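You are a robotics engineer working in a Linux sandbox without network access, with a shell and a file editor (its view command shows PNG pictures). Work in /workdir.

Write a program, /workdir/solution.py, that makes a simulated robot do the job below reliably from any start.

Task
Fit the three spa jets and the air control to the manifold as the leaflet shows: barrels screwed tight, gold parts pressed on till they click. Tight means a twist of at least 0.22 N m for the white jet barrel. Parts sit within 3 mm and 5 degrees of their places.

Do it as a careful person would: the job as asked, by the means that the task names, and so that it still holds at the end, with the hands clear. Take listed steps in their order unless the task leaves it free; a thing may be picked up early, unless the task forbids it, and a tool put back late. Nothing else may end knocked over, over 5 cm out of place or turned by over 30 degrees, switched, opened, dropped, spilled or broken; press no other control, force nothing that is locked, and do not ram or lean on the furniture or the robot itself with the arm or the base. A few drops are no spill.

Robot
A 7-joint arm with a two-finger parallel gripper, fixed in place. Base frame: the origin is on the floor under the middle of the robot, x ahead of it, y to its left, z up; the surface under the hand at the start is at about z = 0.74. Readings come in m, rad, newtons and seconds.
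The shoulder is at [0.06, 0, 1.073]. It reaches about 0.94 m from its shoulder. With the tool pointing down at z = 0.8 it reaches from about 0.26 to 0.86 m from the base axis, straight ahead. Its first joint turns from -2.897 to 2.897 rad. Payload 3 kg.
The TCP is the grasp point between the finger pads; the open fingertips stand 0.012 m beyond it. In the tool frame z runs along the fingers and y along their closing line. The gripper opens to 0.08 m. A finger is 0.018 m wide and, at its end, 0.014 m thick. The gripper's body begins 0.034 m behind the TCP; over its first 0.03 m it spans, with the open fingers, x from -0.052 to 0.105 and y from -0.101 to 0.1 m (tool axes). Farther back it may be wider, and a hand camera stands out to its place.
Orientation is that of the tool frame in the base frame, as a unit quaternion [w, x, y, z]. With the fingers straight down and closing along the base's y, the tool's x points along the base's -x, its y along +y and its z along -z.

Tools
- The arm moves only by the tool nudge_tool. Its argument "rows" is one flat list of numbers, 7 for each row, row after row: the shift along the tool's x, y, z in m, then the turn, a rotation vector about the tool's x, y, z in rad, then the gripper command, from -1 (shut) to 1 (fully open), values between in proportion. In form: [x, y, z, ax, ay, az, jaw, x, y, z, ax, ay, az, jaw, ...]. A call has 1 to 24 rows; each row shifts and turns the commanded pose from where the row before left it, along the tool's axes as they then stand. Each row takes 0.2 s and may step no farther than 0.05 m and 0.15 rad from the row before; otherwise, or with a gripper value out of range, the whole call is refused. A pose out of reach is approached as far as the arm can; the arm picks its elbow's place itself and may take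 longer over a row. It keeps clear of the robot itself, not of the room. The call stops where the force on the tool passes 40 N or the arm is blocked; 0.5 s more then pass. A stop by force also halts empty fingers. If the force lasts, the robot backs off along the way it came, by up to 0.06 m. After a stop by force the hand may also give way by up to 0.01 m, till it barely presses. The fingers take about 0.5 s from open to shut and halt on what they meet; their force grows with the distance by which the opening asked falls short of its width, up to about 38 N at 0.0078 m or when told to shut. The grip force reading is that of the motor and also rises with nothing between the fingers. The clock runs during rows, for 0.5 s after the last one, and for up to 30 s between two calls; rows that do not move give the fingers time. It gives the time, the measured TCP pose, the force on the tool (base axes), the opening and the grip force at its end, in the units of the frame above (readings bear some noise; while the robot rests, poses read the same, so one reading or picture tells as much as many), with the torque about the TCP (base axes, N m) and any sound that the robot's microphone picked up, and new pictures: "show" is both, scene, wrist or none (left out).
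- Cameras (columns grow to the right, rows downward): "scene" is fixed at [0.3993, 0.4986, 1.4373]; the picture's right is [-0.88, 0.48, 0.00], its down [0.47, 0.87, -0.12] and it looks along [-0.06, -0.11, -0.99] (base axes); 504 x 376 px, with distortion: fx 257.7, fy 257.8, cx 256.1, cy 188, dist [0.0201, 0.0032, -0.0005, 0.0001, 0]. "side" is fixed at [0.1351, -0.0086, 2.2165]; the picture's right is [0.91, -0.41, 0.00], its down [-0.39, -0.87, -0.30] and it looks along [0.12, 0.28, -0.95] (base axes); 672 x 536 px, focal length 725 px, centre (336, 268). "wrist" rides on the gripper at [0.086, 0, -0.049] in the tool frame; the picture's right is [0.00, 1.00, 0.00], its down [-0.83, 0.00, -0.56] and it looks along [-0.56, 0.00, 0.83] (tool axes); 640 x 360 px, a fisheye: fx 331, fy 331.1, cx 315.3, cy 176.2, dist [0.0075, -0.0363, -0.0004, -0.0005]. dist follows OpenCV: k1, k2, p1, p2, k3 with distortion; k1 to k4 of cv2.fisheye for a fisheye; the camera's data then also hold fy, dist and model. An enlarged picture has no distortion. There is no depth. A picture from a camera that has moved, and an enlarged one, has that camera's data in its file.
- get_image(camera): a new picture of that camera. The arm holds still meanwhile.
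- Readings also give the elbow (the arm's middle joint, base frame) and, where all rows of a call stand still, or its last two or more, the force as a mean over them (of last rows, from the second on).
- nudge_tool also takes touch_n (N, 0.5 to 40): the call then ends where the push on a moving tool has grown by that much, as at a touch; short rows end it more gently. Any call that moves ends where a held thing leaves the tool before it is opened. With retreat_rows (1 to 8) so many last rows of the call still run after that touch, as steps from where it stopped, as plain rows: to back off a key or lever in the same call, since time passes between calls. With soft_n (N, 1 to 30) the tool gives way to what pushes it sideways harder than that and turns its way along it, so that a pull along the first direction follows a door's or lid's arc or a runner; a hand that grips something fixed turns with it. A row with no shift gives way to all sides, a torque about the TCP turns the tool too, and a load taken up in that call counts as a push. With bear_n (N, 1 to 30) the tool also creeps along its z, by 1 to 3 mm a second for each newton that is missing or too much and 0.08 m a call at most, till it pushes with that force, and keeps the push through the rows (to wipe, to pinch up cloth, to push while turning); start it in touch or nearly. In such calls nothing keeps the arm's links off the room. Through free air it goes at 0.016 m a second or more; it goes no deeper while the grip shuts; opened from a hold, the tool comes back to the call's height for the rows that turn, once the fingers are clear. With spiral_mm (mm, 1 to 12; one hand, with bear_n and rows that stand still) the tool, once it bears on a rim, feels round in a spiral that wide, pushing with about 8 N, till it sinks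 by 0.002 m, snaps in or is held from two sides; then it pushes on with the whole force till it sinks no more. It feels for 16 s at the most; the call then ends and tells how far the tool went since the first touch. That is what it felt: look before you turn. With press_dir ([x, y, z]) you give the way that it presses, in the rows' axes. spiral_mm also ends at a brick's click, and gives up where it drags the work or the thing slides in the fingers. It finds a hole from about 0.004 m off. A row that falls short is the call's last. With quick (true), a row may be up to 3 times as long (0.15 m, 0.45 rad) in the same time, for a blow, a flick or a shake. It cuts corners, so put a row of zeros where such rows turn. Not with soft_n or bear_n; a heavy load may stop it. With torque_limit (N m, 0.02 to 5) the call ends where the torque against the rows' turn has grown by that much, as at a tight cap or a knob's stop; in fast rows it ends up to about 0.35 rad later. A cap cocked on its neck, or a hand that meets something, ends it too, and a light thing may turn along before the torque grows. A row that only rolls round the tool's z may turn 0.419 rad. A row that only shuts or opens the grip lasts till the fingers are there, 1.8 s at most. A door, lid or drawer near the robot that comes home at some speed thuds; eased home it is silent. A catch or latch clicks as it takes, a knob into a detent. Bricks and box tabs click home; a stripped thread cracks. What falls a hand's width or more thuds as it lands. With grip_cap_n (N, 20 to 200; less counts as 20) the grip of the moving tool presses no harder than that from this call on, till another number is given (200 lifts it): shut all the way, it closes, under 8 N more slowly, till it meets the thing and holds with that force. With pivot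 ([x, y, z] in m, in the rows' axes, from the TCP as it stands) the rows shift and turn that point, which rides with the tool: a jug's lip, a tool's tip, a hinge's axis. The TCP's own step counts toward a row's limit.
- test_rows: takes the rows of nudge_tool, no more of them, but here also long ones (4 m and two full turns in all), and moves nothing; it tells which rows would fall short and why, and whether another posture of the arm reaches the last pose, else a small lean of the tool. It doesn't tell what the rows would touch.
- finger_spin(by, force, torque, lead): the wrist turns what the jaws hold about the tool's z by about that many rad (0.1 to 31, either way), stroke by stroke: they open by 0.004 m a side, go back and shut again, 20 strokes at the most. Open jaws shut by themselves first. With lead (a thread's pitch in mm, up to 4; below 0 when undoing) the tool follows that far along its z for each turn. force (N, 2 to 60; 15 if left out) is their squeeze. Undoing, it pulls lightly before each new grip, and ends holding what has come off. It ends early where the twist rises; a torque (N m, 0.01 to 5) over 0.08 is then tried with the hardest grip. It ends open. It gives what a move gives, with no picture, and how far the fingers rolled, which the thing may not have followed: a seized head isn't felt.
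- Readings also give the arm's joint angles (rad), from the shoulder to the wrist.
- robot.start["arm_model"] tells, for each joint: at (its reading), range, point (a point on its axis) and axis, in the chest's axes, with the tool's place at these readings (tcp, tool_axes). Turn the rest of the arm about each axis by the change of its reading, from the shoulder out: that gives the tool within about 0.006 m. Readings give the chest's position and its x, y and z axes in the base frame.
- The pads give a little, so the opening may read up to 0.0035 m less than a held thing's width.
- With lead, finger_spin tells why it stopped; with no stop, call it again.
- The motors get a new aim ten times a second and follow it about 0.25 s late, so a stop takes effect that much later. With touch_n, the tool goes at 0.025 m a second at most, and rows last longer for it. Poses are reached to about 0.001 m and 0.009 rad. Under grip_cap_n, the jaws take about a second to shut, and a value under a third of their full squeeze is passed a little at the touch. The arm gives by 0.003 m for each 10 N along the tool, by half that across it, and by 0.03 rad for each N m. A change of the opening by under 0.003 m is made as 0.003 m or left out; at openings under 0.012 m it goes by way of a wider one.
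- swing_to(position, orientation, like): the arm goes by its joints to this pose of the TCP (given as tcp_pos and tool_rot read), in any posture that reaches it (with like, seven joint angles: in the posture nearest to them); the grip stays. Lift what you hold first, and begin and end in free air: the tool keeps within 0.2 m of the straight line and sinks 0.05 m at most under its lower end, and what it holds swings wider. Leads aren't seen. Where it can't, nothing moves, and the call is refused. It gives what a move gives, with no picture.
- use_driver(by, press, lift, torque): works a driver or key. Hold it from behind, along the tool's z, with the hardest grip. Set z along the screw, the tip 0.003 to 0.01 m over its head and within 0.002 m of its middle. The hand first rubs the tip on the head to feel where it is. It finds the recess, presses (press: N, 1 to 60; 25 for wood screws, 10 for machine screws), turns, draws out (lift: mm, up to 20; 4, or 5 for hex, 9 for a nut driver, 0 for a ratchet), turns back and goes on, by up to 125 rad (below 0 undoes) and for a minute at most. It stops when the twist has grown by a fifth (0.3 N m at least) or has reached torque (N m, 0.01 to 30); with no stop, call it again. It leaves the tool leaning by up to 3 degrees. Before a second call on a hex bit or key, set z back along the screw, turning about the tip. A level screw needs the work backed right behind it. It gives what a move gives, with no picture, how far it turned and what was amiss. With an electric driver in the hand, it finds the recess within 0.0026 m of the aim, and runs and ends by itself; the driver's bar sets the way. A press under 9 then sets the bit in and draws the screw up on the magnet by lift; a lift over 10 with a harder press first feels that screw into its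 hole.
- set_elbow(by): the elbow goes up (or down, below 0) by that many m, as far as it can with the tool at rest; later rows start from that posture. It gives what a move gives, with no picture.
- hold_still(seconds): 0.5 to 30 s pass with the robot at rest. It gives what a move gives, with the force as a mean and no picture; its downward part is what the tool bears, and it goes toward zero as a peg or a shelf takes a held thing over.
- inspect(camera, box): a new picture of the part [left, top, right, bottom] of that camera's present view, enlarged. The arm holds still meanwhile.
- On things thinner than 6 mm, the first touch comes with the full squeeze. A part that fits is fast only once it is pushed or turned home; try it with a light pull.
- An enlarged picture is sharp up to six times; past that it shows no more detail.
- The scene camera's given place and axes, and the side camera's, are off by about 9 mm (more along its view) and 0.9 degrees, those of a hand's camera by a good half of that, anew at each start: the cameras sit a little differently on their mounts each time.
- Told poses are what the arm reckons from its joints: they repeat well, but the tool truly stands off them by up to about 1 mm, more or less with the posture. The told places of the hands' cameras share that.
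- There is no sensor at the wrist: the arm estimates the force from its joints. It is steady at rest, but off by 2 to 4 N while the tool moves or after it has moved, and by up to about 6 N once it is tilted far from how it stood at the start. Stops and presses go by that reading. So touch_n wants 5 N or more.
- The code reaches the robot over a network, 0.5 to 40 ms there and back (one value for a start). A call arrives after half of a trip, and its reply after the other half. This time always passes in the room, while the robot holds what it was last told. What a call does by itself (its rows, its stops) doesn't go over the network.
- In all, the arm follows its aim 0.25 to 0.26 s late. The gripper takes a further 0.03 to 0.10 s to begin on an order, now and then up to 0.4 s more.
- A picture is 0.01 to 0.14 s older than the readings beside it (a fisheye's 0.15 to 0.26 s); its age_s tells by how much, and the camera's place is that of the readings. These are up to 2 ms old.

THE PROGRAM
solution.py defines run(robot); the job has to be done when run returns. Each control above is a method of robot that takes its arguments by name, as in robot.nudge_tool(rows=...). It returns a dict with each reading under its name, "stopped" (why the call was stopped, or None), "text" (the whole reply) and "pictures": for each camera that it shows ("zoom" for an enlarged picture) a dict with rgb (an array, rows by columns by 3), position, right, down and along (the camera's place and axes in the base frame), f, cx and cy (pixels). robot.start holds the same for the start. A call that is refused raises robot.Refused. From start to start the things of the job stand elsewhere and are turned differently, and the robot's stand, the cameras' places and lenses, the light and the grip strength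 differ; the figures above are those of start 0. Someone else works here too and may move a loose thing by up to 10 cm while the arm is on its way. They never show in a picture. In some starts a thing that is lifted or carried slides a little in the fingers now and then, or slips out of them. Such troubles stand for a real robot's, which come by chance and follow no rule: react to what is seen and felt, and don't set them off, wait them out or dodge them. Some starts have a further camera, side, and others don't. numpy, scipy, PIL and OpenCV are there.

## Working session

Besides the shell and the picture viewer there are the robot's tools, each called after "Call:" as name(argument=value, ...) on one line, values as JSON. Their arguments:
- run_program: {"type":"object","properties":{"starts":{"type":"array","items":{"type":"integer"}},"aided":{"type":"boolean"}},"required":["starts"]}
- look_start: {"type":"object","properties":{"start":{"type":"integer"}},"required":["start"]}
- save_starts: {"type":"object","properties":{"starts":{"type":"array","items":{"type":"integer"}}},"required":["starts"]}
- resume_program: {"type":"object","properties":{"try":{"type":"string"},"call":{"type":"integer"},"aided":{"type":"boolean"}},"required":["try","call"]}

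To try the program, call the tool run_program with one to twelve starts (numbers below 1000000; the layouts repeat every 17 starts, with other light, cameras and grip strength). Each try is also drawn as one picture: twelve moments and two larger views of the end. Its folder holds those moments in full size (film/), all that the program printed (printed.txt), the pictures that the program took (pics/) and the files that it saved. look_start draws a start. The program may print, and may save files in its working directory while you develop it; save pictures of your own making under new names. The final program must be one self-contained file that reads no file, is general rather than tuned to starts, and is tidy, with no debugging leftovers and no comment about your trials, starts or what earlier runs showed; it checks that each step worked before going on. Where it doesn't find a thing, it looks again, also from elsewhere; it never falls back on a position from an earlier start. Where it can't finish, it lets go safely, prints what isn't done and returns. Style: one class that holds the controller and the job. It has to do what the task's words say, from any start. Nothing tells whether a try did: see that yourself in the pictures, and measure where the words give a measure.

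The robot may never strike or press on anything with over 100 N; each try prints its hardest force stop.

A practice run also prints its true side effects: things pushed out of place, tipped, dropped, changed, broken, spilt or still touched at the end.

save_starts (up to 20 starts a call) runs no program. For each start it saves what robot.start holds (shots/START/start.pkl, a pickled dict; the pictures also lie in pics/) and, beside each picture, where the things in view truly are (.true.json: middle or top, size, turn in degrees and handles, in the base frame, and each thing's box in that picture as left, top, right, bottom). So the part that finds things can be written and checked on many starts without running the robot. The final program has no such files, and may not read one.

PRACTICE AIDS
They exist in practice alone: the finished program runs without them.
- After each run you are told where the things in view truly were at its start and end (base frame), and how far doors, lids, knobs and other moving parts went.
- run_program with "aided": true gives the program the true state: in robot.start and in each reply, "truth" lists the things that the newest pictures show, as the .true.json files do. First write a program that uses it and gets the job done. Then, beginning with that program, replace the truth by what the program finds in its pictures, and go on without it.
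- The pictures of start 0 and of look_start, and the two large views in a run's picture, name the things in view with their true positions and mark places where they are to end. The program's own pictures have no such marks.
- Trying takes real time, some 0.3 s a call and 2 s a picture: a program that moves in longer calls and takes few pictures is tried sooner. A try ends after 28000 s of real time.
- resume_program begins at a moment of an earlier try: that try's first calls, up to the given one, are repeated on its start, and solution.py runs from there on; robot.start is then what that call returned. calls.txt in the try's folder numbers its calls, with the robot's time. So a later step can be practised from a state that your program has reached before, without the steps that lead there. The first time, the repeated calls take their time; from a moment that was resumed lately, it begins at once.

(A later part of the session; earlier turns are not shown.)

Call:
run_program(starts=[1,3,5,7,11,13], aided=true)

```text
start 1: the program crashed; ended at 487 s after 253 calls; force stops 0; side effects: jet barrel0 is still touched; picture: runs/062_start1/film.png
truly, at the start (base frame, m): black gasket middle [0.2, 0.467, 0.76], turned -53.0 degrees; blue nozzle middle [0.084, 0.524, 0.754], turned 55.0 degrees; silver ball spout middle [0.773, 0.064, 0.756], turned 147.0 degrees; black gasket middle [0.264, 0.515, 0.76], turned -53.0 degrees; blue nozzle middle [0.375, 0.273, 0.754], turned -33.0 degrees; silver ball spout middle [0.691, 0.05, 0.756], turned 85.0 degrees; black gasket middle [0.327, 0.563, 0.76], turned -53.0 degrees; blue nozzle middle [0.15, 0.654, 0.754], turned 88.0 degrees; silver ball spout middle [0.696, 0.254, 0.756], turned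 -73.0 degrees; red air spool middle [0.736, -0.109, 0.76], turned 164.0 degrees; white jet barrel middle [0.317, 0.35, 0.763], turned -107.0 degrees; gold face ring middle [0.562, 0.07, 0.752], turned 161.0 degrees; white jet barrel middle [0.477, 0.471, 0.763], turned -7.0 degrees; gold face ring middle [0.326, 0.224, 0.752], turned 155.0 degrees; white jet barrel middle [0.027, 0.637, 0.763], turned -173.0 degrees; gold face ring middle [0.608, 0.358, 0.752], turned 142.0 degrees
truly, at the end (base frame, m): black gasket middle [0.2, 0.467, 0.76], turned -53.0 degrees; blue nozzle middle [0.084, 0.524, 0.754], turned 55.0 degrees; silver ball spout middle [0.773, 0.064, 0.756], turned 147.0 degrees; black gasket middle [0.264, 0.515, 0.76], turned -53.0 degrees; blue nozzle middle [0.376, 0.267, 0.754], turned -7.0 degrees; silver ball spout middle [0.691, 0.05, 0.756], turned 85.0 degrees; black gasket middle [0.327, 0.563, 0.76], turned -53.0 degrees; blue nozzle middle [0.15, 0.654, 0.754], turned 88.0 degrees; silver ball spout middle [0.696, 0.254, 0.756], turned -73.0 degrees; red air spool middle [0.736, -0.109, 0.76], turned 164.0 degrees; white jet barrel middle [0.217, 0.349, 1.035], turned 43.0 degrees; gold face ring middle [0.562, 0.07, 0.752], turned 161.0 degrees; white jet barrel middle [0.452, 0.557, 0.763], turned 117.0 degrees; gold face ring middle [0.276, 0.675, 0.752], turned 165.0 degrees; white jet barrel middle [0.027, 0.637, 0.763], turned -173.0 degrees; gold face ring middle [0.756, 0.165, 0.752], turned 138.0 degrees
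Traceback (most recent call last):
  File "solution.py", line 1988, in run
    raise RuntimeError('practice build, not the job')
RuntimeError: practice build, not the job

start 3: the program crashed; ended at 508 s after 272 calls; force stops 0; side effects: none; picture: runs/062_start3/film.png
truly, at the start (base frame, m): black gasket middle [0.156, 0.683, 0.76], turned -77.0 degrees; blue nozzle middle [0.137, 0.803, 0.754], turned -143.0 degrees; silver ball spout middle [0.547, 0.113, 0.756], turned -139.0 degrees; black gasket middle [0.234, 0.702, 0.76], turned -77.0 degrees; blue nozzle middle [0.298, 0.52, 0.754], turned -1.0 degrees; silver ball spout middle [0.461, 0.221, 0.756], turned 134.0 degrees; black gasket middle [0.312, 0.72, 0.76], turned -77.0 degrees; blue nozzle middle [0.388, 0.434, 0.754], turned -125.0 degrees; silver ball spout middle [0.358, 0.393, 0.756], turned 122.0 degrees; red air spool middle [0.555, 0.283, 0.76], turned -117.0 degrees; white jet barrel middle [0.038, 0.753, 0.763], turned 163.0 degrees; gold face ring middle [0.727, 0.164, 0.752], turned -166.0 degrees; white jet barrel middle [0.07, 0.592, 0.763], turned -87.0 degrees; gold face ring middle [0.57, 0.513, 0.752], turned 173.0 degrees; white jet barrel middle [0.392, 0.656, 0.763], turned -40.0 degrees; gold face ring middle [0.737, 0.43, 0.752], turned -4.0 degrees
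truly, at the end (base frame, m): black gasket middle [0.156, 0.683, 0.76], turned -77.0 degrees; blue nozzle middle [0.137, 0.803, 0.754], turned -143.0 degrees; silver ball spout middle [0.547, 0.113, 0.756], turned -139.0 degrees; black gasket middle [0.234, 0.702, 0.76], turned -77.0 degrees; blue nozzle middle [0.355, 0.465, 0.754], turned 1.0 degrees; silver ball spout middle [0.461, 0.221, 0.756], turned 134.0 degrees; black gasket middle [0.312, 0.72, 0.76], turned -77.0 degrees; blue nozzle middle [0.388, 0.434, 0.754], turned -125.0 degrees; silver ball spout middle [0.358, 0.393, 0.756], turned 122.0 degrees; red air spool middle [0.555, 0.283, 0.76], turned -117.0 degrees; white jet barrel middle [0.038, 0.753, 0.763], turned 163.0 degrees; gold face ring middle [0.727, 0.164, 0.752], turned -166.0 degrees; white jet barrel middle [0.07, 0.592, 0.763], turned -87.0 degrees; gold face ring middle [0.69, 0.012, 0.752], turned -64.0 degrees; white jet barrel middle [0.182, 0.552, 0.763], turned 170.0 degrees; gold face ring middle [0.737, 0.43, 0.752], turned -4.0 degrees
Traceback (most recent call last):
  File "solution.py", line 1988, in run
    raise RuntimeError('practice build, not the job')
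RuntimeError: practice build, not the job

start 5: the program crashed; ended at 459 s after 241 calls; force stops 0; side effects: none; picture: runs/062_start5/film.png
truly, at the start (base frame, m): black gasket middle [0.192, 0.47, 0.76], turned -45.0 degrees; blue nozzle middle [0.362, 0.333, 0.754], turned -37.0 degrees; silver ball spout middle [0.638, -0.026, 0.756], turned 114.0 degrees; black gasket middle [0.248, 0.527, 0.76], turned -45.0 degrees; blue nozzle middle [0.125, 0.539, 0.754], turned -34.0 degrees; silver ball spout middle [0.324, 0.295, 0.756], turned -83.0 degrees; black gasket middle [0.305, 0.583, 0.76], turned -45.0 degrees; blue nozzle middle [0.417, 0.56, 0.754], turned -113.0 degrees; silver ball spout middle [0.569, 0.059, 0.756], turned -42.0 degrees; red air spool middle [0.658, 0.268, 0.76], turned 131.0 degrees; white jet barrel middle [0.029, 0.602, 0.763], turned -140.0 degrees; gold face ring middle [0.77, 0.148, 0.752], turned 117.0 degrees; white jet barrel middle [0.238, 0.844, 0.763], turned -142.0 degrees; gold face ring middle [0.599, 0.167, 0.752], turned 118.0 degrees; white jet barrel middle [0.225, 0.632, 0.763], turned 54.0 degrees; gold face ring middle [0.694, 0.034, 0.752], turned 164.0 degrees
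truly, at the end (base frame, m): black gasket middle [0.187, 0.474, 0.76], turned -37.0 degrees; blue nozzle middle [0.362, 0.333, 0.754], turned -37.0 degrees; silver ball spout middle [0.638, -0.026, 0.756], turned 114.0 degrees; black gasket middle [0.235, 0.537, 0.76], turned -37.0 degrees; blue nozzle middle [0.125, 0.539, 0.754], turned -34.0 degrees; silver ball spout middle [0.324, 0.295, 0.756], turned -83.0 degrees; black gasket middle [0.287, 0.596, 0.761], turned -32.0 degrees; blue nozzle middle [0.417, 0.56, 0.754], turned -113.0 degrees; silver ball spout middle [0.569, 0.059, 0.756], turned -42.0 degrees; red air spool middle [0.658, 0.268, 0.76], turned 131.0 degrees; white jet barrel middle [0.029, 0.602, 0.763], turned -140.0 degrees; gold face ring middle [0.77, 0.148, 0.752], turned 117.0 degrees; white jet barrel middle [0.238, 0.844, 0.763], turned -142.0 degrees; gold face ring middle [0.637, 0.145, 0.752], turned 32.0 degrees; white jet barrel middle [0.159, 0.659, 0.763], turned -2.0 degrees; gold face ring middle [0.694, 0.034, 0.752], turned 164.0 degrees
Traceback (most recent call last):
  File "solution.py", line 1988, in run
    raise RuntimeError('practice build, not the job')
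RuntimeError: practice build, not the job

start 7: the program crashed; ended at 638 s after 298 calls; force stops 0; side effects: none; picture: runs/062_start7/film.png
truly, at the start (base frame, m): black gasket middle [0.575, -0.127, 0.76], turned -132.0 degrees; blue nozzle middle [0.36, -0.135, 0.754], turned 26.0 degrees; silver ball spout middle [0.259, -0.361, 0.756], turned -19.0 degrees; black gasket middle [0.635, -0.181, 0.76], turned -132.0 degrees; blue nozzle middle [0.505, -0.069, 0.754], turned -51.0 degrees; silver ball spout middle [0.451, -0.366, 0.756], turned -70.0 degrees; black gasket middle [0.694, -0.234, 0.76], turned -132.0 degrees; blue nozzle middle [0.538, -0.319, 0.754], turned 121.0 degrees; silver ball spout middle [0.35, -0.447, 0.756], turned 88.0 degrees; red air spool middle [0.079, -0.555, 0.76], turned -169.0 degrees; white jet barrel middle [0.411, -0.181, 0.763], turned 72.0 degrees; gold face ring middle [0.048, -0.486, 0.752], turned -146.0 degrees; white jet barrel middle [0.665, -0.039, 0.763], turned 10.0 degrees; gold face ring middle [0.176, -0.327, 0.752], turned 135.0 degrees; white jet barrel middle [0.849, -0.152, 0.763], turned 100.0 degrees; gold face ring middle [0.146, -0.698, 0.752], turned -162.0 degrees
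truly, at the end (base frame, m): black gasket middle [0.575, -0.127, 0.76], turned -132.0 degrees; blue nozzle middle [0.36, -0.135, 0.754], turned 26.0 degrees; silver ball spout middle [0.259, -0.361, 0.756], turned -19.0 degrees; black gasket middle [0.636, -0.181, 0.76], turned -136.0 degrees; blue nozzle middle [0.505, -0.069, 0.754], turned -51.0 degrees; silver ball spout middle [0.451, -0.366, 0.756], turned -70.0 degrees; black gasket middle [0.694, -0.234, 0.76], turned -132.0 degrees; blue nozzle middle [0.538, -0.319, 0.754], turned 121.0 degrees; silver ball spout middle [0.35, -0.447, 0.756], turned 88.0 degrees; red air spool middle [0.079, -0.555, 0.76], turned -169.0 degrees; white jet barrel middle [0.564, 0.008, 0.763], turned 12.0 degrees; gold face ring middle [0.048, -0.486, 0.752], turned -146.0 degrees; white jet barrel middle [0.716, -0.075, 0.763], turned 16.0 degrees; gold face ring middle [0.584, -0.386, 0.768], turned 30.0 degrees; white jet barrel middle [0.849, -0.152, 0.763], turned 100.0 degrees; gold face ring middle [0.146, -0.705, 0.752], turned -162.0 degrees
Traceback (most recent call last):
  File "solution.py", line 1988, in run
    raise RuntimeError('practice build, not the job')
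RuntimeError: practice build, not the job

start 11: the program crashed; ended at 432 s after 231 calls; force stops 0; side effects: none; picture: runs/062_start11/film.png
truly, at the start (base frame, m): black gasket middle [0.474, 0.391, 0.76], turned -91.0 degrees; blue nozzle middle [0.449, 0.214, 0.754], turned -150.0 degrees; silver ball spout middle [0.692, -0.02, 0.756], turned 76.0 degrees; black gasket middle [0.554, 0.389, 0.76], turned -91.0 degrees; blue nozzle middle [0.728, 0.3, 0.754], turned -131.0 degrees; silver ball spout middle [0.606, -0.233, 0.756], turned -100.0 degrees; black gasket middle [0.634, 0.387, 0.76], turned -91.0 degrees; blue nozzle middle [0.586, 0.47, 0.754], turned -112.0 degrees; silver ball spout middle [0.516, -0.023, 0.756], turned -161.0 degrees; red air spool middle [0.576, -0.428, 0.76], turned 108.0 degrees; white jet barrel middle [0.806, 0.324, 0.763], turned 121.0 degrees; gold face ring middle [0.493, -0.238, 0.752], turned 10.0 degrees; white jet barrel middle [0.532, 0.621, 0.763], turned -149.0 degrees; gold face ring middle [0.434, 0.133, 0.752], turned -16.0 degrees; white jet barrel middle [0.469, 0.473, 0.763], turned 134.0 degrees; gold face ring middle [0.704, 0.086, 0.752], turned -166.0 degrees
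truly, at the end (base frame, m): black gasket middle [0.474, 0.391, 0.76], turned -91.0 degrees; blue nozzle middle [0.449, 0.214, 0.754], turned -150.0 degrees; silver ball spout middle [0.692, -0.02, 0.756], turned 76.0 degrees; black gasket middle [0.554, 0.389, 0.76], turned -91.0 degrees; blue nozzle middle [0.728, 0.3, 0.754], turned -131.0 degrees; silver ball spout middle [0.555, -0.292, 0.757], turned -101.0 degrees; black gasket middle [0.634, 0.387, 0.76], turned -91.0 degrees; blue nozzle middle [0.586, 0.47, 0.754], turned -112.0 degrees; silver ball spout middle [0.516, -0.023, 0.756], turned -161.0 degrees; red air spool middle [0.576, -0.428, 0.76], turned 108.0 degrees; white jet barrel middle [0.719, -0.109, 0.763], turned 115.0 degrees; gold face ring middle [0.493, -0.238, 0.752], turned 10.0 degrees; white jet barrel middle [0.532, 0.621, 0.763], turned -149.0 degrees; gold face ring middle [0.446, -0.35, 0.752], turned -14.0 degrees; white jet barrel middle [0.483, 0.553, 0.763], turned 100.0 degrees; gold face ring middle [0.717, -0.229, 0.752], turned 126.0 degrees
Traceback (most recent call last):
  File "solution.py", line 1988, in run
    raise RuntimeError('practice build, not the job')
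RuntimeError: practice build, not the job

start 13: the program crashed; ended at 353 s after 192 calls; force stops 0; side effects: none; picture: runs/062_start13/film.png
truly, at the start (base frame, m): black gasket middle [0.313, 0.488, 0.76], turned -40.0 degrees; blue nozzle middle [0.363, 0.213, 0.754], turned 20.0 degrees; silver ball spout middle [0.697, 0.263, 0.756], turned 101.0 degrees; black gasket middle [0.364, 0.549, 0.76], turned -40.0 degrees; blue nozzle middle [0.326, 0.282, 0.754], turned 156.0 degrees; silver ball spout middle [0.695, 0.336, 0.756], turned -80.0 degrees; black gasket middle [0.416, 0.61, 0.76], turned -40.0 degrees; blue nozzle middle [0.197, 0.534, 0.754], turned 139.0 degrees; silver ball spout middle [0.774, 0.065, 0.756], turned 160.0 degrees; red air spool middle [0.491, 0.13, 0.76], turned 37.0 degrees; white jet barrel middle [0.222, 0.627, 0.763], turned 161.0 degrees; gold face ring middle [0.814, 0.361, 0.752], turned -97.0 degrees; white jet barrel middle [0.152, 0.694, 0.763], turned -116.0 degrees; gold face ring middle [0.604, 0.035, 0.752], turned -169.0 degrees; white jet barrel middle [0.258, 0.354, 0.763], turned 137.0 degrees; gold face ring middle [0.828, 0.113, 0.752], turned -17.0 degrees
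truly, at the end (base frame, m): black gasket middle [0.313, 0.488, 0.76], turned -40.0 degrees; blue nozzle middle [0.363, 0.213, 0.754], turned 20.0 degrees; silver ball spout middle [0.697, 0.263, 0.756], turned 101.0 degrees; black gasket middle [0.364, 0.549, 0.76], turned -40.0 degrees; blue nozzle middle [0.326, 0.282, 0.754], turned 156.0 degrees; silver ball spout middle [0.695, 0.336, 0.756], turned -80.0 degrees; black gasket middle [0.416, 0.61, 0.76], turned -40.0 degrees; blue nozzle middle [0.197, 0.534, 0.754], turned 139.0 degrees; silver ball spout middle [0.774, 0.065, 0.756], turned 160.0 degrees; red air spool middle [0.491, 0.13, 0.76], turned 37.0 degrees; white jet barrel middle [0.222, 0.627, 0.763], turned 161.0 degrees; gold face ring middle [0.762, 0.2, 0.752], turned -119.0 degrees; white jet barrel middle [0.152, 0.694, 0.763], turned -116.0 degrees; gold face ring middle [0.604, 0.035, 0.752], turned -169.0 degrees; white jet barrel middle [0.275, 0.427, 0.763], turned 155.0 degrees; gold face ring middle [0.828, 0.113, 0.752], turned -17.0 degrees
Traceback (most recent call last):
  File "solution.py", line 1988, in run
    raise RuntimeError('practice build, not the job')
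RuntimeError: practice build, not the job
```

```bash
cd /workdir; for s in 1 3 5 7 11 13; do echo "--- $s"; grep -E "=====|DROP|OK|FAILED|SETBACK|REJECTED|loose|set down|Traceback|Error" runs/062_start$s/log.txt | sed -E 's/ d \[[^]]*\]//; s/ tilt None//; s/ t=[0-9]+//' | cut -c1-125; done
```

```text
--- 1
#22 ===== barrel 1
#26 SETBACK the barrel is no longer where it was
#30 REJECTED barrel True [316.4 349.7 763.1] true-off [-61.4  14.3  -0.1] tilt 0
#39 DROP barrel 2/15 along 137 ahead 88 foot over table 67
#40 SETBACK the barrel slipped out of the fingers
#47 loose barrel s=0.91 ax [90.2 89.1] true-off [ 1.2  0.8 -2.4] tilt 90
#56 set down [215.4 344.7 763.9] tilt 90 pitch -0.00
#62 loose barrel s=0.85 ax [89.9 57.3] true-off [-0.8 -1.  -0.9] tilt 90
#74 set down [246.5 314.6 764.3] tilt 1 pitch 0.97
#79 loose barrel s=0.91 ax [   0.1 -162.9] true-off [-0.6  0.2 -1.2] tilt 0
#90 set down [216.6 344.4 764.3] tilt 0 pitch -0.00
#90 OK barrel 1
#90 ===== ring 1
#99 DROP ring 5/13 along -57 ahead -65 foot over table 82
#100 SETBACK the ring slipped out of the fingers
#107 loose ring s=0.90 ax [   0.3 -149.1] true-off [-1.1 -0.4 -1.9] tilt 0
#118 set down [756.4 164.4 753.8] tilt 0 pitch -0.12
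#118 OK ring 1
#118 ===== cap 0
#127 DROP cap 1/20 along -400 ahead 41 foot over table 45
#128 SETBACK the cap slipped out of the fingers
#135 loose cap s=0.91 ax [  0.2 -43.7] 
#146 set down [666.  -45.6 751.6] tilt 0 pitch 0.00
#146 OK cap 0
#146 ===== barrel 2
#151 loose barrel s=0.92 ax [   0.2 -140.1] true-off [-0.5 -0.  -0.8] tilt 0
#158 DROP barrel 10/31 along 77 ahead -81 foot over table 82
#166 set down [486.2 494.4 766.7] tilt 0 pitch 0.01
#166 SETBACK the barrel had shifted in the fingers
#171 loose barrel s=0.92 ax [  0.2 128.9] true-off [-0.7  0.6 -1.1] tilt 0
#182 set down [456.4 555.  764.3] tilt 0 pitch -0.00
#182 OK barrel 2
#182 ===== ring 2
#187 loose ring s=0.95 ax [  0.1 169.1] true-off [ 0.6  0.1 -1.4] tilt 0
#194 DROP ring 7/12 along 38 ahead 41 foot over table 114
#195 SETBACK the ring slipped out of the fingers
#202 loose ring s=0.90 ax [ 0.3 18.9] true-off [ 0.6  0.4 -1.1] tilt 0
#214 set down [276.5 674.8 753.6] tilt 0 pitch -0.12
#214 OK ring 2
#214 ===== barrel 3
#219 loose barrel s=0.87 ax [90.3 71.5] true-off [-0.3  0.5 -2.5] tilt 90
#230 set down [246.2 344.4 772.2] tilt 30 pitch 1.03
#235 loose barrel s=0.91 ax [   0.2 -150.3] true-off [-0.5  0.5 -0.9] tilt 0
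#242 DROP barrel 4/11 along 153 ahead 67 foot over table 82
#252 set down [216.1 345.  765.1] tilt 2 pitch -0.01
#252 OK barrel 3
--- 3
#22 ===== barrel 1
#32 DROP barrel 2/15 along 113 ahead -84 foot over table 74
#33 SETBACK the barrel slipped out of the fingers
#40 loose barrel s=0.92 ax [   0.3 -101.4] true-off [-0.3 -0.2 -1. ] tilt 0
#51 set down [180.4 552.5 764. ] tilt 0 pitch 0.00
#51 OK barrel 1
#51 ===== ring 1
#61 DROP ring 3/16 along -79 ahead -94 foot over table 64
#62 SETBACK the ring slipped out of the fingers
#69 loose ring s=0.95 ax [ 0.2 20. ] true-off [ 0.4 -0.4 -1.2] tilt 0
#80 set down [660.2 371.8 753.8] tilt 0 pitch -0.00
#80 OK ring 1
#80 ===== cap 0
#89 DROP cap 2/15 along -299 ahead -35 foot over table 40
#90 SETBACK the cap slipped out of the fingers
#97 loose cap s=0.90 ax [   0.1 -110.8] 
#108 set down [660.4 251.6 751.4] tilt 0 pitch 0.00
#108 OK cap 0
#108 ===== barrel 2
#113 loose barrel s=0.91 ax [  0.1 151.6] true-off [ 0.2 -0.1 -1.1] tilt 0
#120 DROP barrel 7/14 along 106 ahead 48 foot over table 98
#121 SETBACK the barrel slipped out of the fingers
#130 loose barrel s=0.91 ax [ 90.4 135.8] true-off [ 1.5 -0.  -2.7] tilt 90
#140 set down [180.7 522.6 764. ] tilt 90 pitch 0.00
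#145 loose barrel s=0.86 ax [ 90.1 -14.2] true-off [-0.8  0.1 -0.6] tilt 90
#156 set down [210.6 491.8 764. ] tilt 1 pitch 0.97
#161 loose barrel s=0.90 ax [   0.1 -149.5] true-off [-0.4 -0.8 -0.8] tilt 0
#172 set down [180.3 552.3 764. ] tilt 0 pitch 0.00
#172 OK barrel 2
#172 ===== ring 2
#177 loose ring s=0.96 ax [  0.1 159. ] true-off [-0.7  0.  -1.2] tilt 0
#184 DROP ring 9/18 along -83 ahead -37 foot over table 102
#185 SETBACK the ring slipped out of the fingers
#192 loose ring s=0.72 ax [179.6 109.5] true-off [ 0.1 -0.4 -1.6] tilt 180
#199 SETBACK the ring slipped out of the fingers
#206 loose ring s=0.73 ax [179.7  57.5] true-off [ 0.3 -0.4 -1.3] tilt 180
#217 set down [690.8  12.  769.2] tilt 88 pitch 1.03
#222 loose ring s=0.92 ax [ 89.7 -79.9] true-off [-0.2  1.3 -0. ] tilt 90
#233 set down [691.   11.9 757.5] tilt 9 pitch 0.85
#238 loose ring s=0.90 ax [ 0.3 77.9] true-off [ 0.1  0.2 -1. ] tilt 0
#249 set down [690.7  11.8 753.6] tilt 0 pitch 0.00
#249 OK ring 2
#249 ===== barrel 3
#254 loose barrel s=0.91 ax [  0.2 140.3] true-off [-0.1 -0.7 -0.7] tilt 0
#261 DROP barrel 3/11 along 176 ahead 74 foot over table 81
#271 set down [180.5 552.  764.3] tilt 0 pitch 0.00
#271 OK barrel 3
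--- 5
#22 ===== barrel 1
#27 SETBACK the barrel is no longer where it was
#31 REJECTED barrel True [224.8 631.8 763.9] true-off [-34.8  42.2  -0.9] tilt 0
#40 DROP barrel 10/24 along 187 ahead -8 foot over table 91
#41 SETBACK the barrel slipped out of the fingers
#48 loose barrel s=0.81 ax [ 90.4 -44.6] true-off [-0.   0.4 -3.1] tilt 90
#60 set down [185.4 655.1 772.5] tilt 39 pitch 1.03
#65 loose spout s=0.00 ax [  82.6 -104.9] true-off [ 178.6 -368.9   44.6] tilt 0
#65 loose spout s=0.00 ax [  82.6 -104.6] true-off [ 178.6 -368.9   44.9] tilt 0
#65 REJECTED barrel False [185.4 655.1 772.5] true-off [-16.4   5.9  -9.5] tilt 0
#69 loose barrel s=0.00 ax [  91.6 -136.5] true-off [-176.2  186.3  -34.4] tilt 0
#69 loose barrel s=0.00 ax [  85.3 -137.2] true-off [-178.1  191.2  -45.4] tilt 0
#80 loose barrel s=0.91 ax [  0.3 126.8] true-off [ 0.6  0.9 -1.7] tilt 0
#91 set down [155.7 655.8 764.9] tilt 0 pitch -0.00
#91 OK barrel 1
#91 ===== ring 1
#100 DROP ring 5/14 along -166 ahead 31 foot over table 102
#101 SETBACK the ring slipped out of the fingers
#108 loose ring s=0.95 ax [  0.1 136.1] true-off [ 0.2  0.8 -2.5] tilt 0
#119 set down [635.8 145.4 754.4] tilt 0 pitch -0.01
#119 OK ring 1
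#119 ===== cap 0
#128 DROP cap 2/13 along -184 ahead 121 foot over table 34
#129 SETBACK the cap slipped out of the fingers
#136 loose cap s=0.92 ax [  0.1 -31.3] 
#147 set down [515.4 145.3 752.4] tilt 0 pitch -0.00
#147 OK cap 0
#147 ===== barrel 2
#152 loose barrel s=0.92 ax [  0.2 112. ] true-off [ 0.3  0.9 -1.5] tilt 0
#159 DROP barrel 1/20 along 359 ahead 15 foot over table 20
#160 SETBACK the barrel slipped out of the fingers
#167 loose barrel s=0.92 ax [  0.2 136.2] true-off [ 0.7  0.3 -1.6] tilt 0
#178 set down [155.5 655.5 765. ] tilt 0 pitch -0.00
#178 OK barrel 2
#178 ===== ring 2
#183 loose ring s=0.95 ax [  0.2 136.8] true-off [ 0.2 -0.3 -2. ] tilt 0
#190 DROP ring 2/20 along -239 ahead 36 foot over table 33
#191 SETBACK the ring slipped out of the fingers
#198 loose ring s=0.95 ax [  0.2 151.8] true-off [ 0.8  0.3 -1.9] tilt 0
#209 set down [636.1 145.3 754.5] tilt 0 pitch 0.00
#209 OK ring 2
#209 ===== barrel 3
#214 loose barrel s=0.92 ax [  0.2 118.6] true-off [ 0.5  0.7 -1.7] tilt 0
#221 DROP barrel 1/17 along 362 ahead 18 foot over table 20
#222 SETBACK the barrel slipped out of the fingers
#229 loose barrel s=0.92 ax [  0.2 124.1] true-off [ 0.4  0.2 -1.6] tilt 0
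#240 set down [155.7 655.9 764.9] tilt 0 pitch -0.00
#240 OK barrel 3
--- 7
#22 ===== barrel 1
#31 DROP barrel 9/18 along 31 ahead 35 foot over table 102
#32 SETBACK the barrel slipped out of the fingers
#39 loose barrel s=0.87 ax [ 90.5 -25.3] true-off [ 0.2 -0.1 -2. ] tilt 90
#52 set down [535.   46.3 771.1] tilt 25 pitch 1.03
#57 loose barrel s=0.92 ax [  0.2 112.5] true-off [-0.4  0.5 -0.6] tilt 0
#68 set down [535.2  45.8 763.9] tilt 0 pitch -0.00
#68 OK barrel 1
#68 ===== ring 1
#77 DROP ring 3/12 along -115 ahead 88 foot over table 73
#78 SETBACK the ring slipped out of the fingers
#87 loose ring s=0.95 ax [ 0.1 55.2] true-off [ 0.4  0.3 -0.9] tilt 0
#98 set down [ 205.5 -554.5  753.8] tilt 0 pitch -0.00
#98 OK ring 1
#98 ===== cap 0
#107 DROP cap 6/11 along -155 ahead 23 foot over table 102
#108 SETBACK the cap slipped out of the fingers
#115 loose cap s=0.92 ax [   0.2 -160.2] 
#126 set down [ 145.5 -434.4  751.5] tilt 0 pitch -0.00
#126 OK cap 0
#126 ===== barrel 2
#131 loose barrel s=0.91 ax [ 0.2 89. ] true-off [ 0.1  0.3 -1. ] tilt 0
#138 DROP barrel 11/20 along 168 ahead -1 foot over table 102
#139 SETBACK the barrel slipped out of the fingers
#146 loose barrel s=0.89 ax [90.1 46. ] true-off [ 0.3  0.7 -2.3] tilt 90
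#157 set down [715.8 -74.7 768. ] tilt 14 pitch -0.62
#162 loose barrel s=0.93 ax [  0.1 130.6] true-off [ 0.2  0.5 -0.8] tilt 0
#173 set down [715.7 -74.5 764.1] tilt 0 pitch 0.00
#173 OK barrel 2
#173 ===== ring 2
#178 loose ring s=0.95 ax [ 0.2 65.1] true-off [ 0.7 -0.1 -1.4] tilt 0
#185 DROP ring 12/20 along -63 ahead -12 foot over table 101
#193 set down [ 296.8 -554.7  772.9] tilt 0 pitch -0.01
#193 SETBACK the ring had shifted in the fingers
#198 loose cap s=0.59 ax [ 90.2 -46.2] 
#198 loose cap s=0.60 ax [ 86.7 131.9] 
#202 loose ring s=0.15 ax [107.  -45.4] true-off [-139.9 -320.4  -57.6] tilt 90
#202 loose ring s=0.00 ax [ 80.8 135.3] true-off [-140.8 -331.   -37.6] tilt 90
#216 loose ring s=0.15 ax [106.8 -45.6] true-off [ -81.5 -261.6  -57.9] tilt 90
#216 loose ring s=0.00 ax [ 80.8 136.3] true-off [ -81.4 -272.7  -36.4] tilt 90
#220 loose ring s=0.00 ax [ 3.9 -8. ] true-off [-192.6 -345.1  -41.8] tilt 90
#220 loose ring s=0.00 ax [  16.8 -115. ] true-off [-198.3 -348.4  -39.2] tilt 90
#232 loose ring s=0.00 ax [ 89.4 -45.9] true-off [ -12.7 -156.4  -42.2] tilt 90
#232 loose ring s=0.00 ax [ 80.8 138. ] true-off [ -24.6 -216.5  -34.7] tilt 90
#249 loose cap s=0.42 ax [ 90.  -45.1] 
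#249 loose cap s=0.44 ax [ 87.4 -45.7] 
#249 REJECTED ring False [ 282.7 -582.3  752.9] true-off [-5.7  9.3 16.1] tilt 90
#254 loose ring s=0.97 ax [  0.1 110.8] true-off [ 0.2  0.7 -1.2] tilt 0
#265 set down [ 146.1 -705.   753.7] tilt 0 pitch 0.01
#265 OK ring 2
#265 ===== barrel 3
#271 loose barrel s=0.91 ax [ 0.2 65.7] true-off [ 0.1  0.3 -1. ] tilt 0
#278 DROP barrel 1/17 along 325 ahead 128 foot over table 21
#279 SETBACK the barrel slipped out of the fingers
#286 loose barrel s=0.91 ax [  0.2 105.2] true-off [-0.6 -0.3 -0.7] tilt 0
#297 set down [535.3  45.3 764. ] tilt 0 pitch -0.00
#297 OK barrel 3
--- 11
#22 ===== barrel 1
#31 DROP barrel 12/24 along 89 ahead -104 foot over table 50
#32 SETBACK the barrel slipped out of the fingers
#39 loose barrel s=0.93 ax [ 0.2 61.5] true-off [-0.1  0.3 -1.9] tilt 0
#50 set down [ 746.1 -110.1  765.3] tilt 0 pitch -0.00
#50 OK barrel 1
#50 ===== ring 1
#60 DROP ring 3/16 along -21 ahead -86 foot over table 82
#61 SETBACK the ring slipped out of the fingers
#68 loose ring s=0.93 ax [  0.4 164.7] true-off [-0.9  0.3 -2.2] tilt 0
#79 set down [ 716.8 -230.   754.7] tilt 0 pitch 0.00
#79 OK ring 1
#79 ===== cap 0
#88 DROP cap 2/16 along -256 ahead 142 foot over table 20
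#89 SETBACK the cap slipped out of the fingers
#96 loose cap s=0.90 ax [  0.2 162.9] 
#107 set down [ 445.6 -139.9  752.1] tilt 0 pitch -0.00
#107 OK cap 0
#107 ===== barrel 2
#112 loose barrel s=0.91 ax [  0.4 131.7] true-off [-0.3  0.5 -1.8] tilt 0
#119 DROP barrel 2/24 along -183 ahead -134 foot over table 22
#120 SETBACK the barrel slipped out of the fingers
#127 loose barrel s=0.93 ax [  0.4 129.1] true-off [-1.1  1.2 -1.7] tilt 0
#138 set down [ 716.1 -109.9  765.1] tilt 0 pitch 0.00
#138 OK barrel 2
#138 ===== ring 2
#143 loose ring s=0.94 ax [  0.2 118.7] true-off [-1.2  0.1 -2. ] tilt 0
#150 DROP ring 5/12 along 37 ahead 73 foot over table 82
#151 SETBACK the ring slipped out of the fingers
#158 loose ring s=0.96 ax [ 0.1 -8.4] true-off [-0.8  0.4 -1.9] tilt 0
#170 set down [ 445.9 -350.5  754.6] tilt 0 pitch -0.00
#170 OK ring 2
#170 ===== barrel 3
#175 loose barrel s=0.92 ax [  0.3 118.6] true-off [-0.5  0.3 -1.6] tilt 0
#182 DROP barrel 10/17 along 192 ahead 34 foot over table 83
#183 SETBACK the barrel slipped out of the fingers
#190 loose barrel s=0.84 ax [90.2 24.6] true-off [-0.3  0.7 -2.9] tilt 90
#198 set down [476.2 521.  774. ] tilt 90 pitch -0.00
#203 loose barrel s=0.86 ax [90.2 29.5] true-off [-2.  -1.3 -2.3] tilt 90
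#214 set down [445.8 520.  765.9] tilt 4 pitch 1.00
#219 loose barrel s=0.92 ax [ 0.2 68.4] true-off [-0.9  0.4 -2.1] tilt 0
#230 set down [446.3 550.1 764.8] tilt 0 pitch -0.00
#230 OK barrel 3
--- 13
#22 ===== barrel 1
#32 DROP barrel 6/16 along 68 ahead 85 foot over table 75
#33 SETBACK the barrel slipped out of the fingers
#40 loose barrel s=0.93 ax [ 0.2 71.5] true-off [ 0.4  1.3 -0.9] tilt 0
#51 set down [251.6 379.3 764.5] tilt 0 pitch -0.00
#51 OK barrel 1
#51 ===== ring 1
#60 DROP ring 3/18 along -184 ahead -185 foot over table 32
#61 SETBACK the ring slipped out of the fingers
#68 loose ring s=0.97 ax [ 0.2 63.5] true-off [ 0.3  1.1 -1.2] tilt 0
#79 set down [732.  169.1 753.7] tilt 0 pitch 0.12
#79 OK ring 1
#79 ===== cap 0
#88 DROP cap 11/19 along -212 ahead 19 foot over table 63
#89 SETBACK the cap slipped out of the fingers
#96 loose cap s=0.93 ax [  0.2 -67.5] 
#107 set down [641.9 139.  751.5] tilt 0 pitch -0.00
#107 OK cap 0
#107 ===== barrel 2
#112 loose barrel s=0.90 ax [  0.1 132.9] true-off [-0.2  0.5 -1.2] tilt 0
#119 DROP barrel 2/13 along 149 ahead 106 foot over table 42
#129 set down [252.  379.5 764.5] tilt 1 pitch 0.02
#129 OK barrel 2
#129 ===== ring 2
#134 loose ring s=0.96 ax [  0.1 145. ] true-off [-0.2  1.  -0.7] tilt 0
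#141 DROP ring 5/20 along -197 ahead -30 foot over table 81
#142 SETBACK the ring slipped out of the fingers
#149 loose ring s=0.96 ax [   0. -158.] true-off [-0.4  0.9 -1.4] tilt 0
#160 set down [761.9 199.1 753.6] tilt 0 pitch 0.00
#160 OK ring 2
#160 ===== barrel 3
#165 loose barrel s=0.92 ax [  0.2 129.1] true-off [-0.1  0.6 -1. ] tilt 0
#172 DROP barrel 2/12 along 171 ahead 105 foot over table 52
#173 SETBACK the barrel slipped out of the fingers
#180 loose barrel s=0.91 ax [  0.2 130.2] true-off [-0.4  0.7 -1. ] tilt 0
#191 set down [251.5 379.3 764.4] tilt 0 pitch -0.00
#191 OK barrel 3
```

```bash
cd /workdir && sed -n '/^#235/,$p' runs/062_start1/log.txt | cut -c1-220; tail -18 runs/062_start1/joints.txt | cut -c1-60; ls runs/062_start1 | grep -E "^d2[34]"; ls runs/062_start7 | grep -E "^d(19|24)"; sed -n 404,447p dev/sol.py; sed -n 1596,1762p dev/sol.py
```

```text
#235 t=454 loose barrel s=0.91 d [ 0.1 -0.2  0.8] ax [   0.2 -150.3] true-off [-0.5  0.5 -0.9] tilt 0
#237 t=462 up barrel s=0.93 d [-0.2  0.3  0. ] ax [-0. -0.] true-off [-0.3  0.2 -0.9] tilt 0
#237 t=462 take barrel [230.5 348.7 741.2] s=0.91 square yaw 2.81 pitch 0.00 room 32
#240 t=467 held [ 0.3  0.  27.9] w=44.1
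#242 t=471 DROP barrel 4/11 along 153 ahead 67 foot over table 82
#245 t=474 hand barrel s=0.86 d [ 0.3  0.1 -1. ] ax [-0.1 -1.7] true-off [ 0.   0.1 -1.1] tilt 2
#248 t=479 hand barrel s=0.88 d [-0.2 -0.   0.1] ax [0.1 0.1] true-off [ 0.4  0.1 -0.8] tilt 2
   #250 nudge_tool {'touch_n': 8} ['stopped in row 3: TOUCH'] F [-0.2, -1.6, -0.6] z 769.2
#252 t=484 set down [216.1 345.  765.1] tilt 2 pitch -0.01
#252 t=484 OK barrel 3
#253 t=487 END
230 nudge_tool [0.219, 0.354, 0.788] [1.91, 0.47, -0.39, 2.4
231 nudge_tool [0.215, 0.361, 0.923] [1.74, -0.24, -0.63, 2.
234 nudge_tool [0.146, 0.383, 0.889] [1.74, -0.07, -0.33, 2.
236 nudge_tool [0.231, 0.349, 0.817] [1.4, 0.14, -0.25, 2.75
238 nudge_tool [0.23, 0.349, 0.769] [1.29, 0.32, -0.11, 2.71
239 nudge_tool [0.23, 0.349, 0.769] [1.29, 0.31, -0.11, 2.71
240 nudge_tool [0.23, 0.349, 0.769] [1.27, 0.31, -0.09, 2.71
241 nudge_tool [0.3, 0.375, 0.85] [1.3, 0.15, -0.29, 2.58, 0
242 hold_still [0.3, 0.375, 0.85] [1.3, 0.15, -0.29, 2.58, 0
243 nudge_tool [0.3, 0.375, 0.85] [1.3, 0.15, -0.28, 2.58, 0
244 nudge_tool [0.37, 0.401, 0.862] [1.24, 0.25, -0.31, 2.38
246 nudge_tool [0.369, 0.402, 0.858] [1.28, 0.27, -0.35, 2.3
247 nudge_tool [0.215, 0.345, 0.793] [1.34, 0.21, -0.14, 2.7
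249 nudge_tool [0.216, 0.345, 0.774] [1.28, 0.29, -0.07, 2.7
250 nudge_tool [0.216, 0.345, 0.769] [1.28, 0.3, -0.07, 2.74
251 nudge_tool [0.216, 0.345, 0.769] [1.28, 0.3, -0.07, 2.74
252 nudge_tool [0.216, 0.345, 0.799] [1.35, 0.19, -0.16, 2.7
253 nudge_tool [0.216, 0.345, 1.04] [1.36, -0.5, -0.21, 2.64
d235_loose1_barrel.jpg
d235_loose_barrel.jpg
d237_up_barrel.jpg
d245_hand_barrel.jpg
d248_hand_barrel.jpg
d190_hand_ring.jpg
d198_loose1_cap.jpg
d198_loose_cap.jpg
d240_up_cap.jpg
d244_up_cap.jpg
d249_loose1_cap.jpg
d249_loose_cap.jpg
    def send(self, rows, **options):
        """Runs rows; tells why they were stopped, if they were."""
        for first in range(0, len(rows), 24):
            reply = self.take_reading(
                self.robot.nudge_tool(rows=np.ravel(rows[first:first + 24]).tolist(), **options))
            if reply["stopped"] or "short" in reply["text"]:
                self.aim = self.pose[:3], self.rot
                stopped = reply["stopped"] or "a row fell short"
                if "left the tool" in stopped:
                    self.take_reading(self.robot.hold_still(seconds=0.5))
                self.check_grip()
                return stopped
            self.check_grip()
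        return None

    def gripping(self):
        """Whether something keeps the fingers from closing as far as they were told."""
        return self.width > self.opening + 0.0013

    def check_grip(self):
        """Notices a slip; that of a gasket held from outside doesn't show in the opening, only in pictures."""
        if self.held is not None and not self.held.soft and not self.gripping():
            kind, self.held, self.astray = self.held.shape.kind, None, self.pose[:3].copy()
            raise Setback(f"the {kind} slipped out of the fingers")

    def jaw(self):
        return self.opening / 0.04 - 1

    def still(self, count=1):
        return [[0, 0, 0, 0, 0, 0, self.jaw()]] * count

    def move(self, *legs, speed=0.24, **options):
        """Follows the legs; tells whether the hand arrived."""
        stopped = self.send(self.rows(legs, speed) + self.still(0 if options else 2), **options)
        goal = np.atleast_2d(legs[-1])[-1]
        rot = self.orient(*goal[3:])
        miss, twist = self.pose[:3] - goal[:3], Rotation.from_matrix(self.rot @ rot.T).as_rotvec()
        arrived = not stopped and np.linalg.norm(miss) < 4 * MM and np.linalg.norm(twist) < 0.04
        self.aim = self.pose[:3], self.rot
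        if arrived:
            self.aim = goal[:3] + 0.3 * miss, Rotation.from_rotvec(0.3 * twist).as_matrix() @ rot
        return arrived

    def set_opening(self, opening):
                return pose[3]
        return None

    def carry(self, port):
        """Brings the held part to just over the port, upright and on its axis."""
        kind, yaw = self.held.shape.kind, self.fitting_yaw(port)
        for _ in range(3):
            if yaw is None:
                break
            planned = self.holding_pose(port, self.stack_top(port) + 0.012, yaw)
            self.travel(planned)
            yaw = self.fitting_yaw(port) if self.check_hold() else None
            if yaw == planned[3]:
                hover = self.holding_pose(port, self.stack_top(port) + 0.008, yaw)
                if abs(hover[4] - planned[4]) < 0.06 and self.move(hover, speed=0.05):
                    return yaw
        self.set_down()
        raise Setback(f"the {kind} had shifted in the fingers")

    def insert(self, port, yaw):
        """Lowers the held part as far as it goes without pressing or screwing."""
        shape = self.held.shape
        goal = self.holding_pose(port, shape.seat + self.play(shape.kind), yaw)
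        if shape.kind == "gasket":
            self.move(self.raised(goal, 0.002), speed=0.012, touch_n=6)
            self.move(self.raised(goal, -MM), speed=0.005, touch_n=6)
            return
        for force, feel_round in ((10, False), (17, False), (12, True)):
            if feel_round:
                self.send(self.still(4), bear_n=12, spiral_mm=4, press_dir=(-UP @ self.rot).tolist())
                self.aim = self.pose[:3], self.rot
                goal[:2] = self.pose[:2]
            self.move(self.raised(goal, -0.0015), speed=0.016, touch_n=force)
            if self.pose[2] - goal[2] < (0.004 if shape.colour == "gold" else 0.003):
                return
        raise Setback(f"the {shape.kind} didn't go in")

    def push_gasket_down(self, port):
        """Runs the fingertips down both sides of a port, which takes a jammed gasket along."""
        self.opening = 2 * self.shapes["port"].radius + 0.004
        pose = np.r_[self.ports[port] + 0.017 * UP, self.heading, 0]
        self.travel(self.raised(pose, 0.04))
        self.move(pose, touch_n=10)

    def press_home(self):
        """Presses a gold part on till it clicks; where no click is heard, a light pull has to find it fast."""
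        for force in (22, 30, 36):
            if not self.clicked():
                self.move(self.raised(self.pose, -0.0003 * force - 0.004), speed=0.015, touch_n=force)
        if not self.clicked():
            self.move(self.raised(self.pose, 0.002), speed=0.012)
            pulled = self.raised(self.pose, 0.008)
            self.move(pulled, speed=0.012, touch_n=8)
            if pulled[2] - self.pose[2] < 0.003:
                raise Setback(f"the {self.held.shape.kind} didn't click")

    def clicked(self):
        return "snap" in self.heard or "click" in self.heard

    def screw_tight(self, port, height):
        """Screws down the barrel whose foot is so high over the plate, till the twist is tight."""
        shape = self.shapes["barrel"]
        self.opening = shape.width + 0.009
        pose = np.r_[self.ports[port] + UP * (height + shape.grip), self.heading, 0]
        self.travel(self.raised(pose, 0.035))
        self.move(pose, touch_n=12)
        tight = abs(self.pose[2] - pose[2]) < 0.002 and any(self.spin() for _ in range(3))
        self.move(self.raised(self.pose, 0.04), speed=0.06)
        return tight

    def spin(self):
        """Turns the barrel on by about two turns; tells whether the twist got tight."""
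        reply = self.take_reading(self.robot.finger_spin(by=12, force=15, torque=TIGHT, lead=THREAD_PITCH))
        self.aim, self.opening = (self.pose[:3], self.rot), self.width
        return "torque asked" in (reply["stopped"] or "")

    def see_on_port(self, kind, port, turn=0.0, height=0.04):
        """Looks at the port from beside and above; gives the part as it shows there."""
        shape = self.make_shape(kind)
        home = self.ports[port] + shape.seat * UP
        layers = self.stack(port) + [(shape, shape.seat)]
        shape.solid = self.raster([(layer.kind, seat - shape.seat) for layer, seat in layers])
        top = max(self.stack_top(port), shape.seat + shape.height)
        pose = np.r_[self.ports[port] + UP * (top + height), self.heading + turn, 0]
        self.travel(self.raised(pose, max(self.safe_height(pose, self.obstacles(), 0.01) - pose[2], 0)))
        picture = self.shoot(home + UP * shape.height / 2, 0.045)
        guesses = [(shape, home + lift * UP, UP, self.level(pose[3])) for lift in {0, self.play(kind)}]
        return self.match([picture], guesses, 0.014, ON_PORT, keep=2)

    @staticmethod
    def play(kind):
        """How high over its home a part rests when it is only put on."""
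        return THREAD_TRAVEL if kind == "barrel" else 0

    def is_home(self, thing, port, play=0.0):
        """Whether a part is upright on the port, at its own height or by the play above it."""
        off = thing.foot - self.ports[port] - thing.shape.seat * UP
        return thing.axis[2] > np.cos(0.07) and np.hypot(*off[:2]) < 0.002 and -0.002 < off[2] < 0.0025 + play

    def fit(self, kind, port):
        """One attempt at a step, from whatever state the last one left."""
        shape = self.shapes[kind]
        if self.astray is None or not self.find_astray(kind, port):
            if self.held is not None and self.held.shape is not shape:
                self.set_down()
            if self.held is None:
                self.pick(kind, port)
            yaw = self.carry(port)
            self.heard = ""
            self.insert(port, yaw)
            if shape.colour == "gold":
                self.press_home()
            self.release()
        if shape.colour != "gold":
            self.astray = self.ports[port] + self.stack_top(port) * UP
            seen = self.see_on_port(kind, port)
            if kind == "barrel" and seen.support > SEATED and self.is_home(seen, port, THREAD_TRAVEL):
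                if not self.screw_tight(port, seen.foot[2] - self.ports[port, 2] - MM):
                    raise Setback("the barrel didn't get tight")
                seen = self.see_on_port(kind, port)
            if seen.support < SEATED or not self.is_home(seen, port):
                raise Setback(f"the {kind} doesn't sit right")
            self.astray = None

    def do_step(self, kind, port):
        self.focus, self.looks, self.snags, self.bumps = self.ports[port], None, [], []
        for attempt in range(ATTEMPTS):
            try:
                if self.held is not None and attempt % 3 == 2:
                    self.set_down()
                self.fit(kind, port)
                self.fitted.append((kind, port))
                self.upset &= {wanted for wanted, _ in self.missing()}
                return
            except (Setback, self.robot.Refused) as setback:
                print(f"The {kind} for port {port + 1}: {setback}.")
        raise Unfinished(f"the {kind} couldn't be fitted")

    def withdraw(self):
        """Sets down what is still held and lifts the hand clear."""
        for _ in range(2):
            try:
                if self.held is not None:
                    self.set_down()
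                self.travel(self.within_reach(np.r_[self.pose[:2], max(self.pose[2], self.table + 0.3), self.pose[3], 0]))
                return
            except (Setback, self.robot.Refused) as setback:
                print(f"Clearing the hand: {setback}.")
        self.held = None
        self.set_opening(0.08)

    def run(self):
        try:
            self.survey()
            for kind, port in STEPS:
                self.do_step(kind, port)
            print("All parts are fitted.")
        except Unfinished as reason:
            left = ", ".join(f"the {kind} on port {port + 1}" for kind, port in self.missing())
            print(f"Stopping, as {reason}. Not done: {left}.")
        self.withdraw()


def run(robot):
    SpaJetFitter(robot).run()
```

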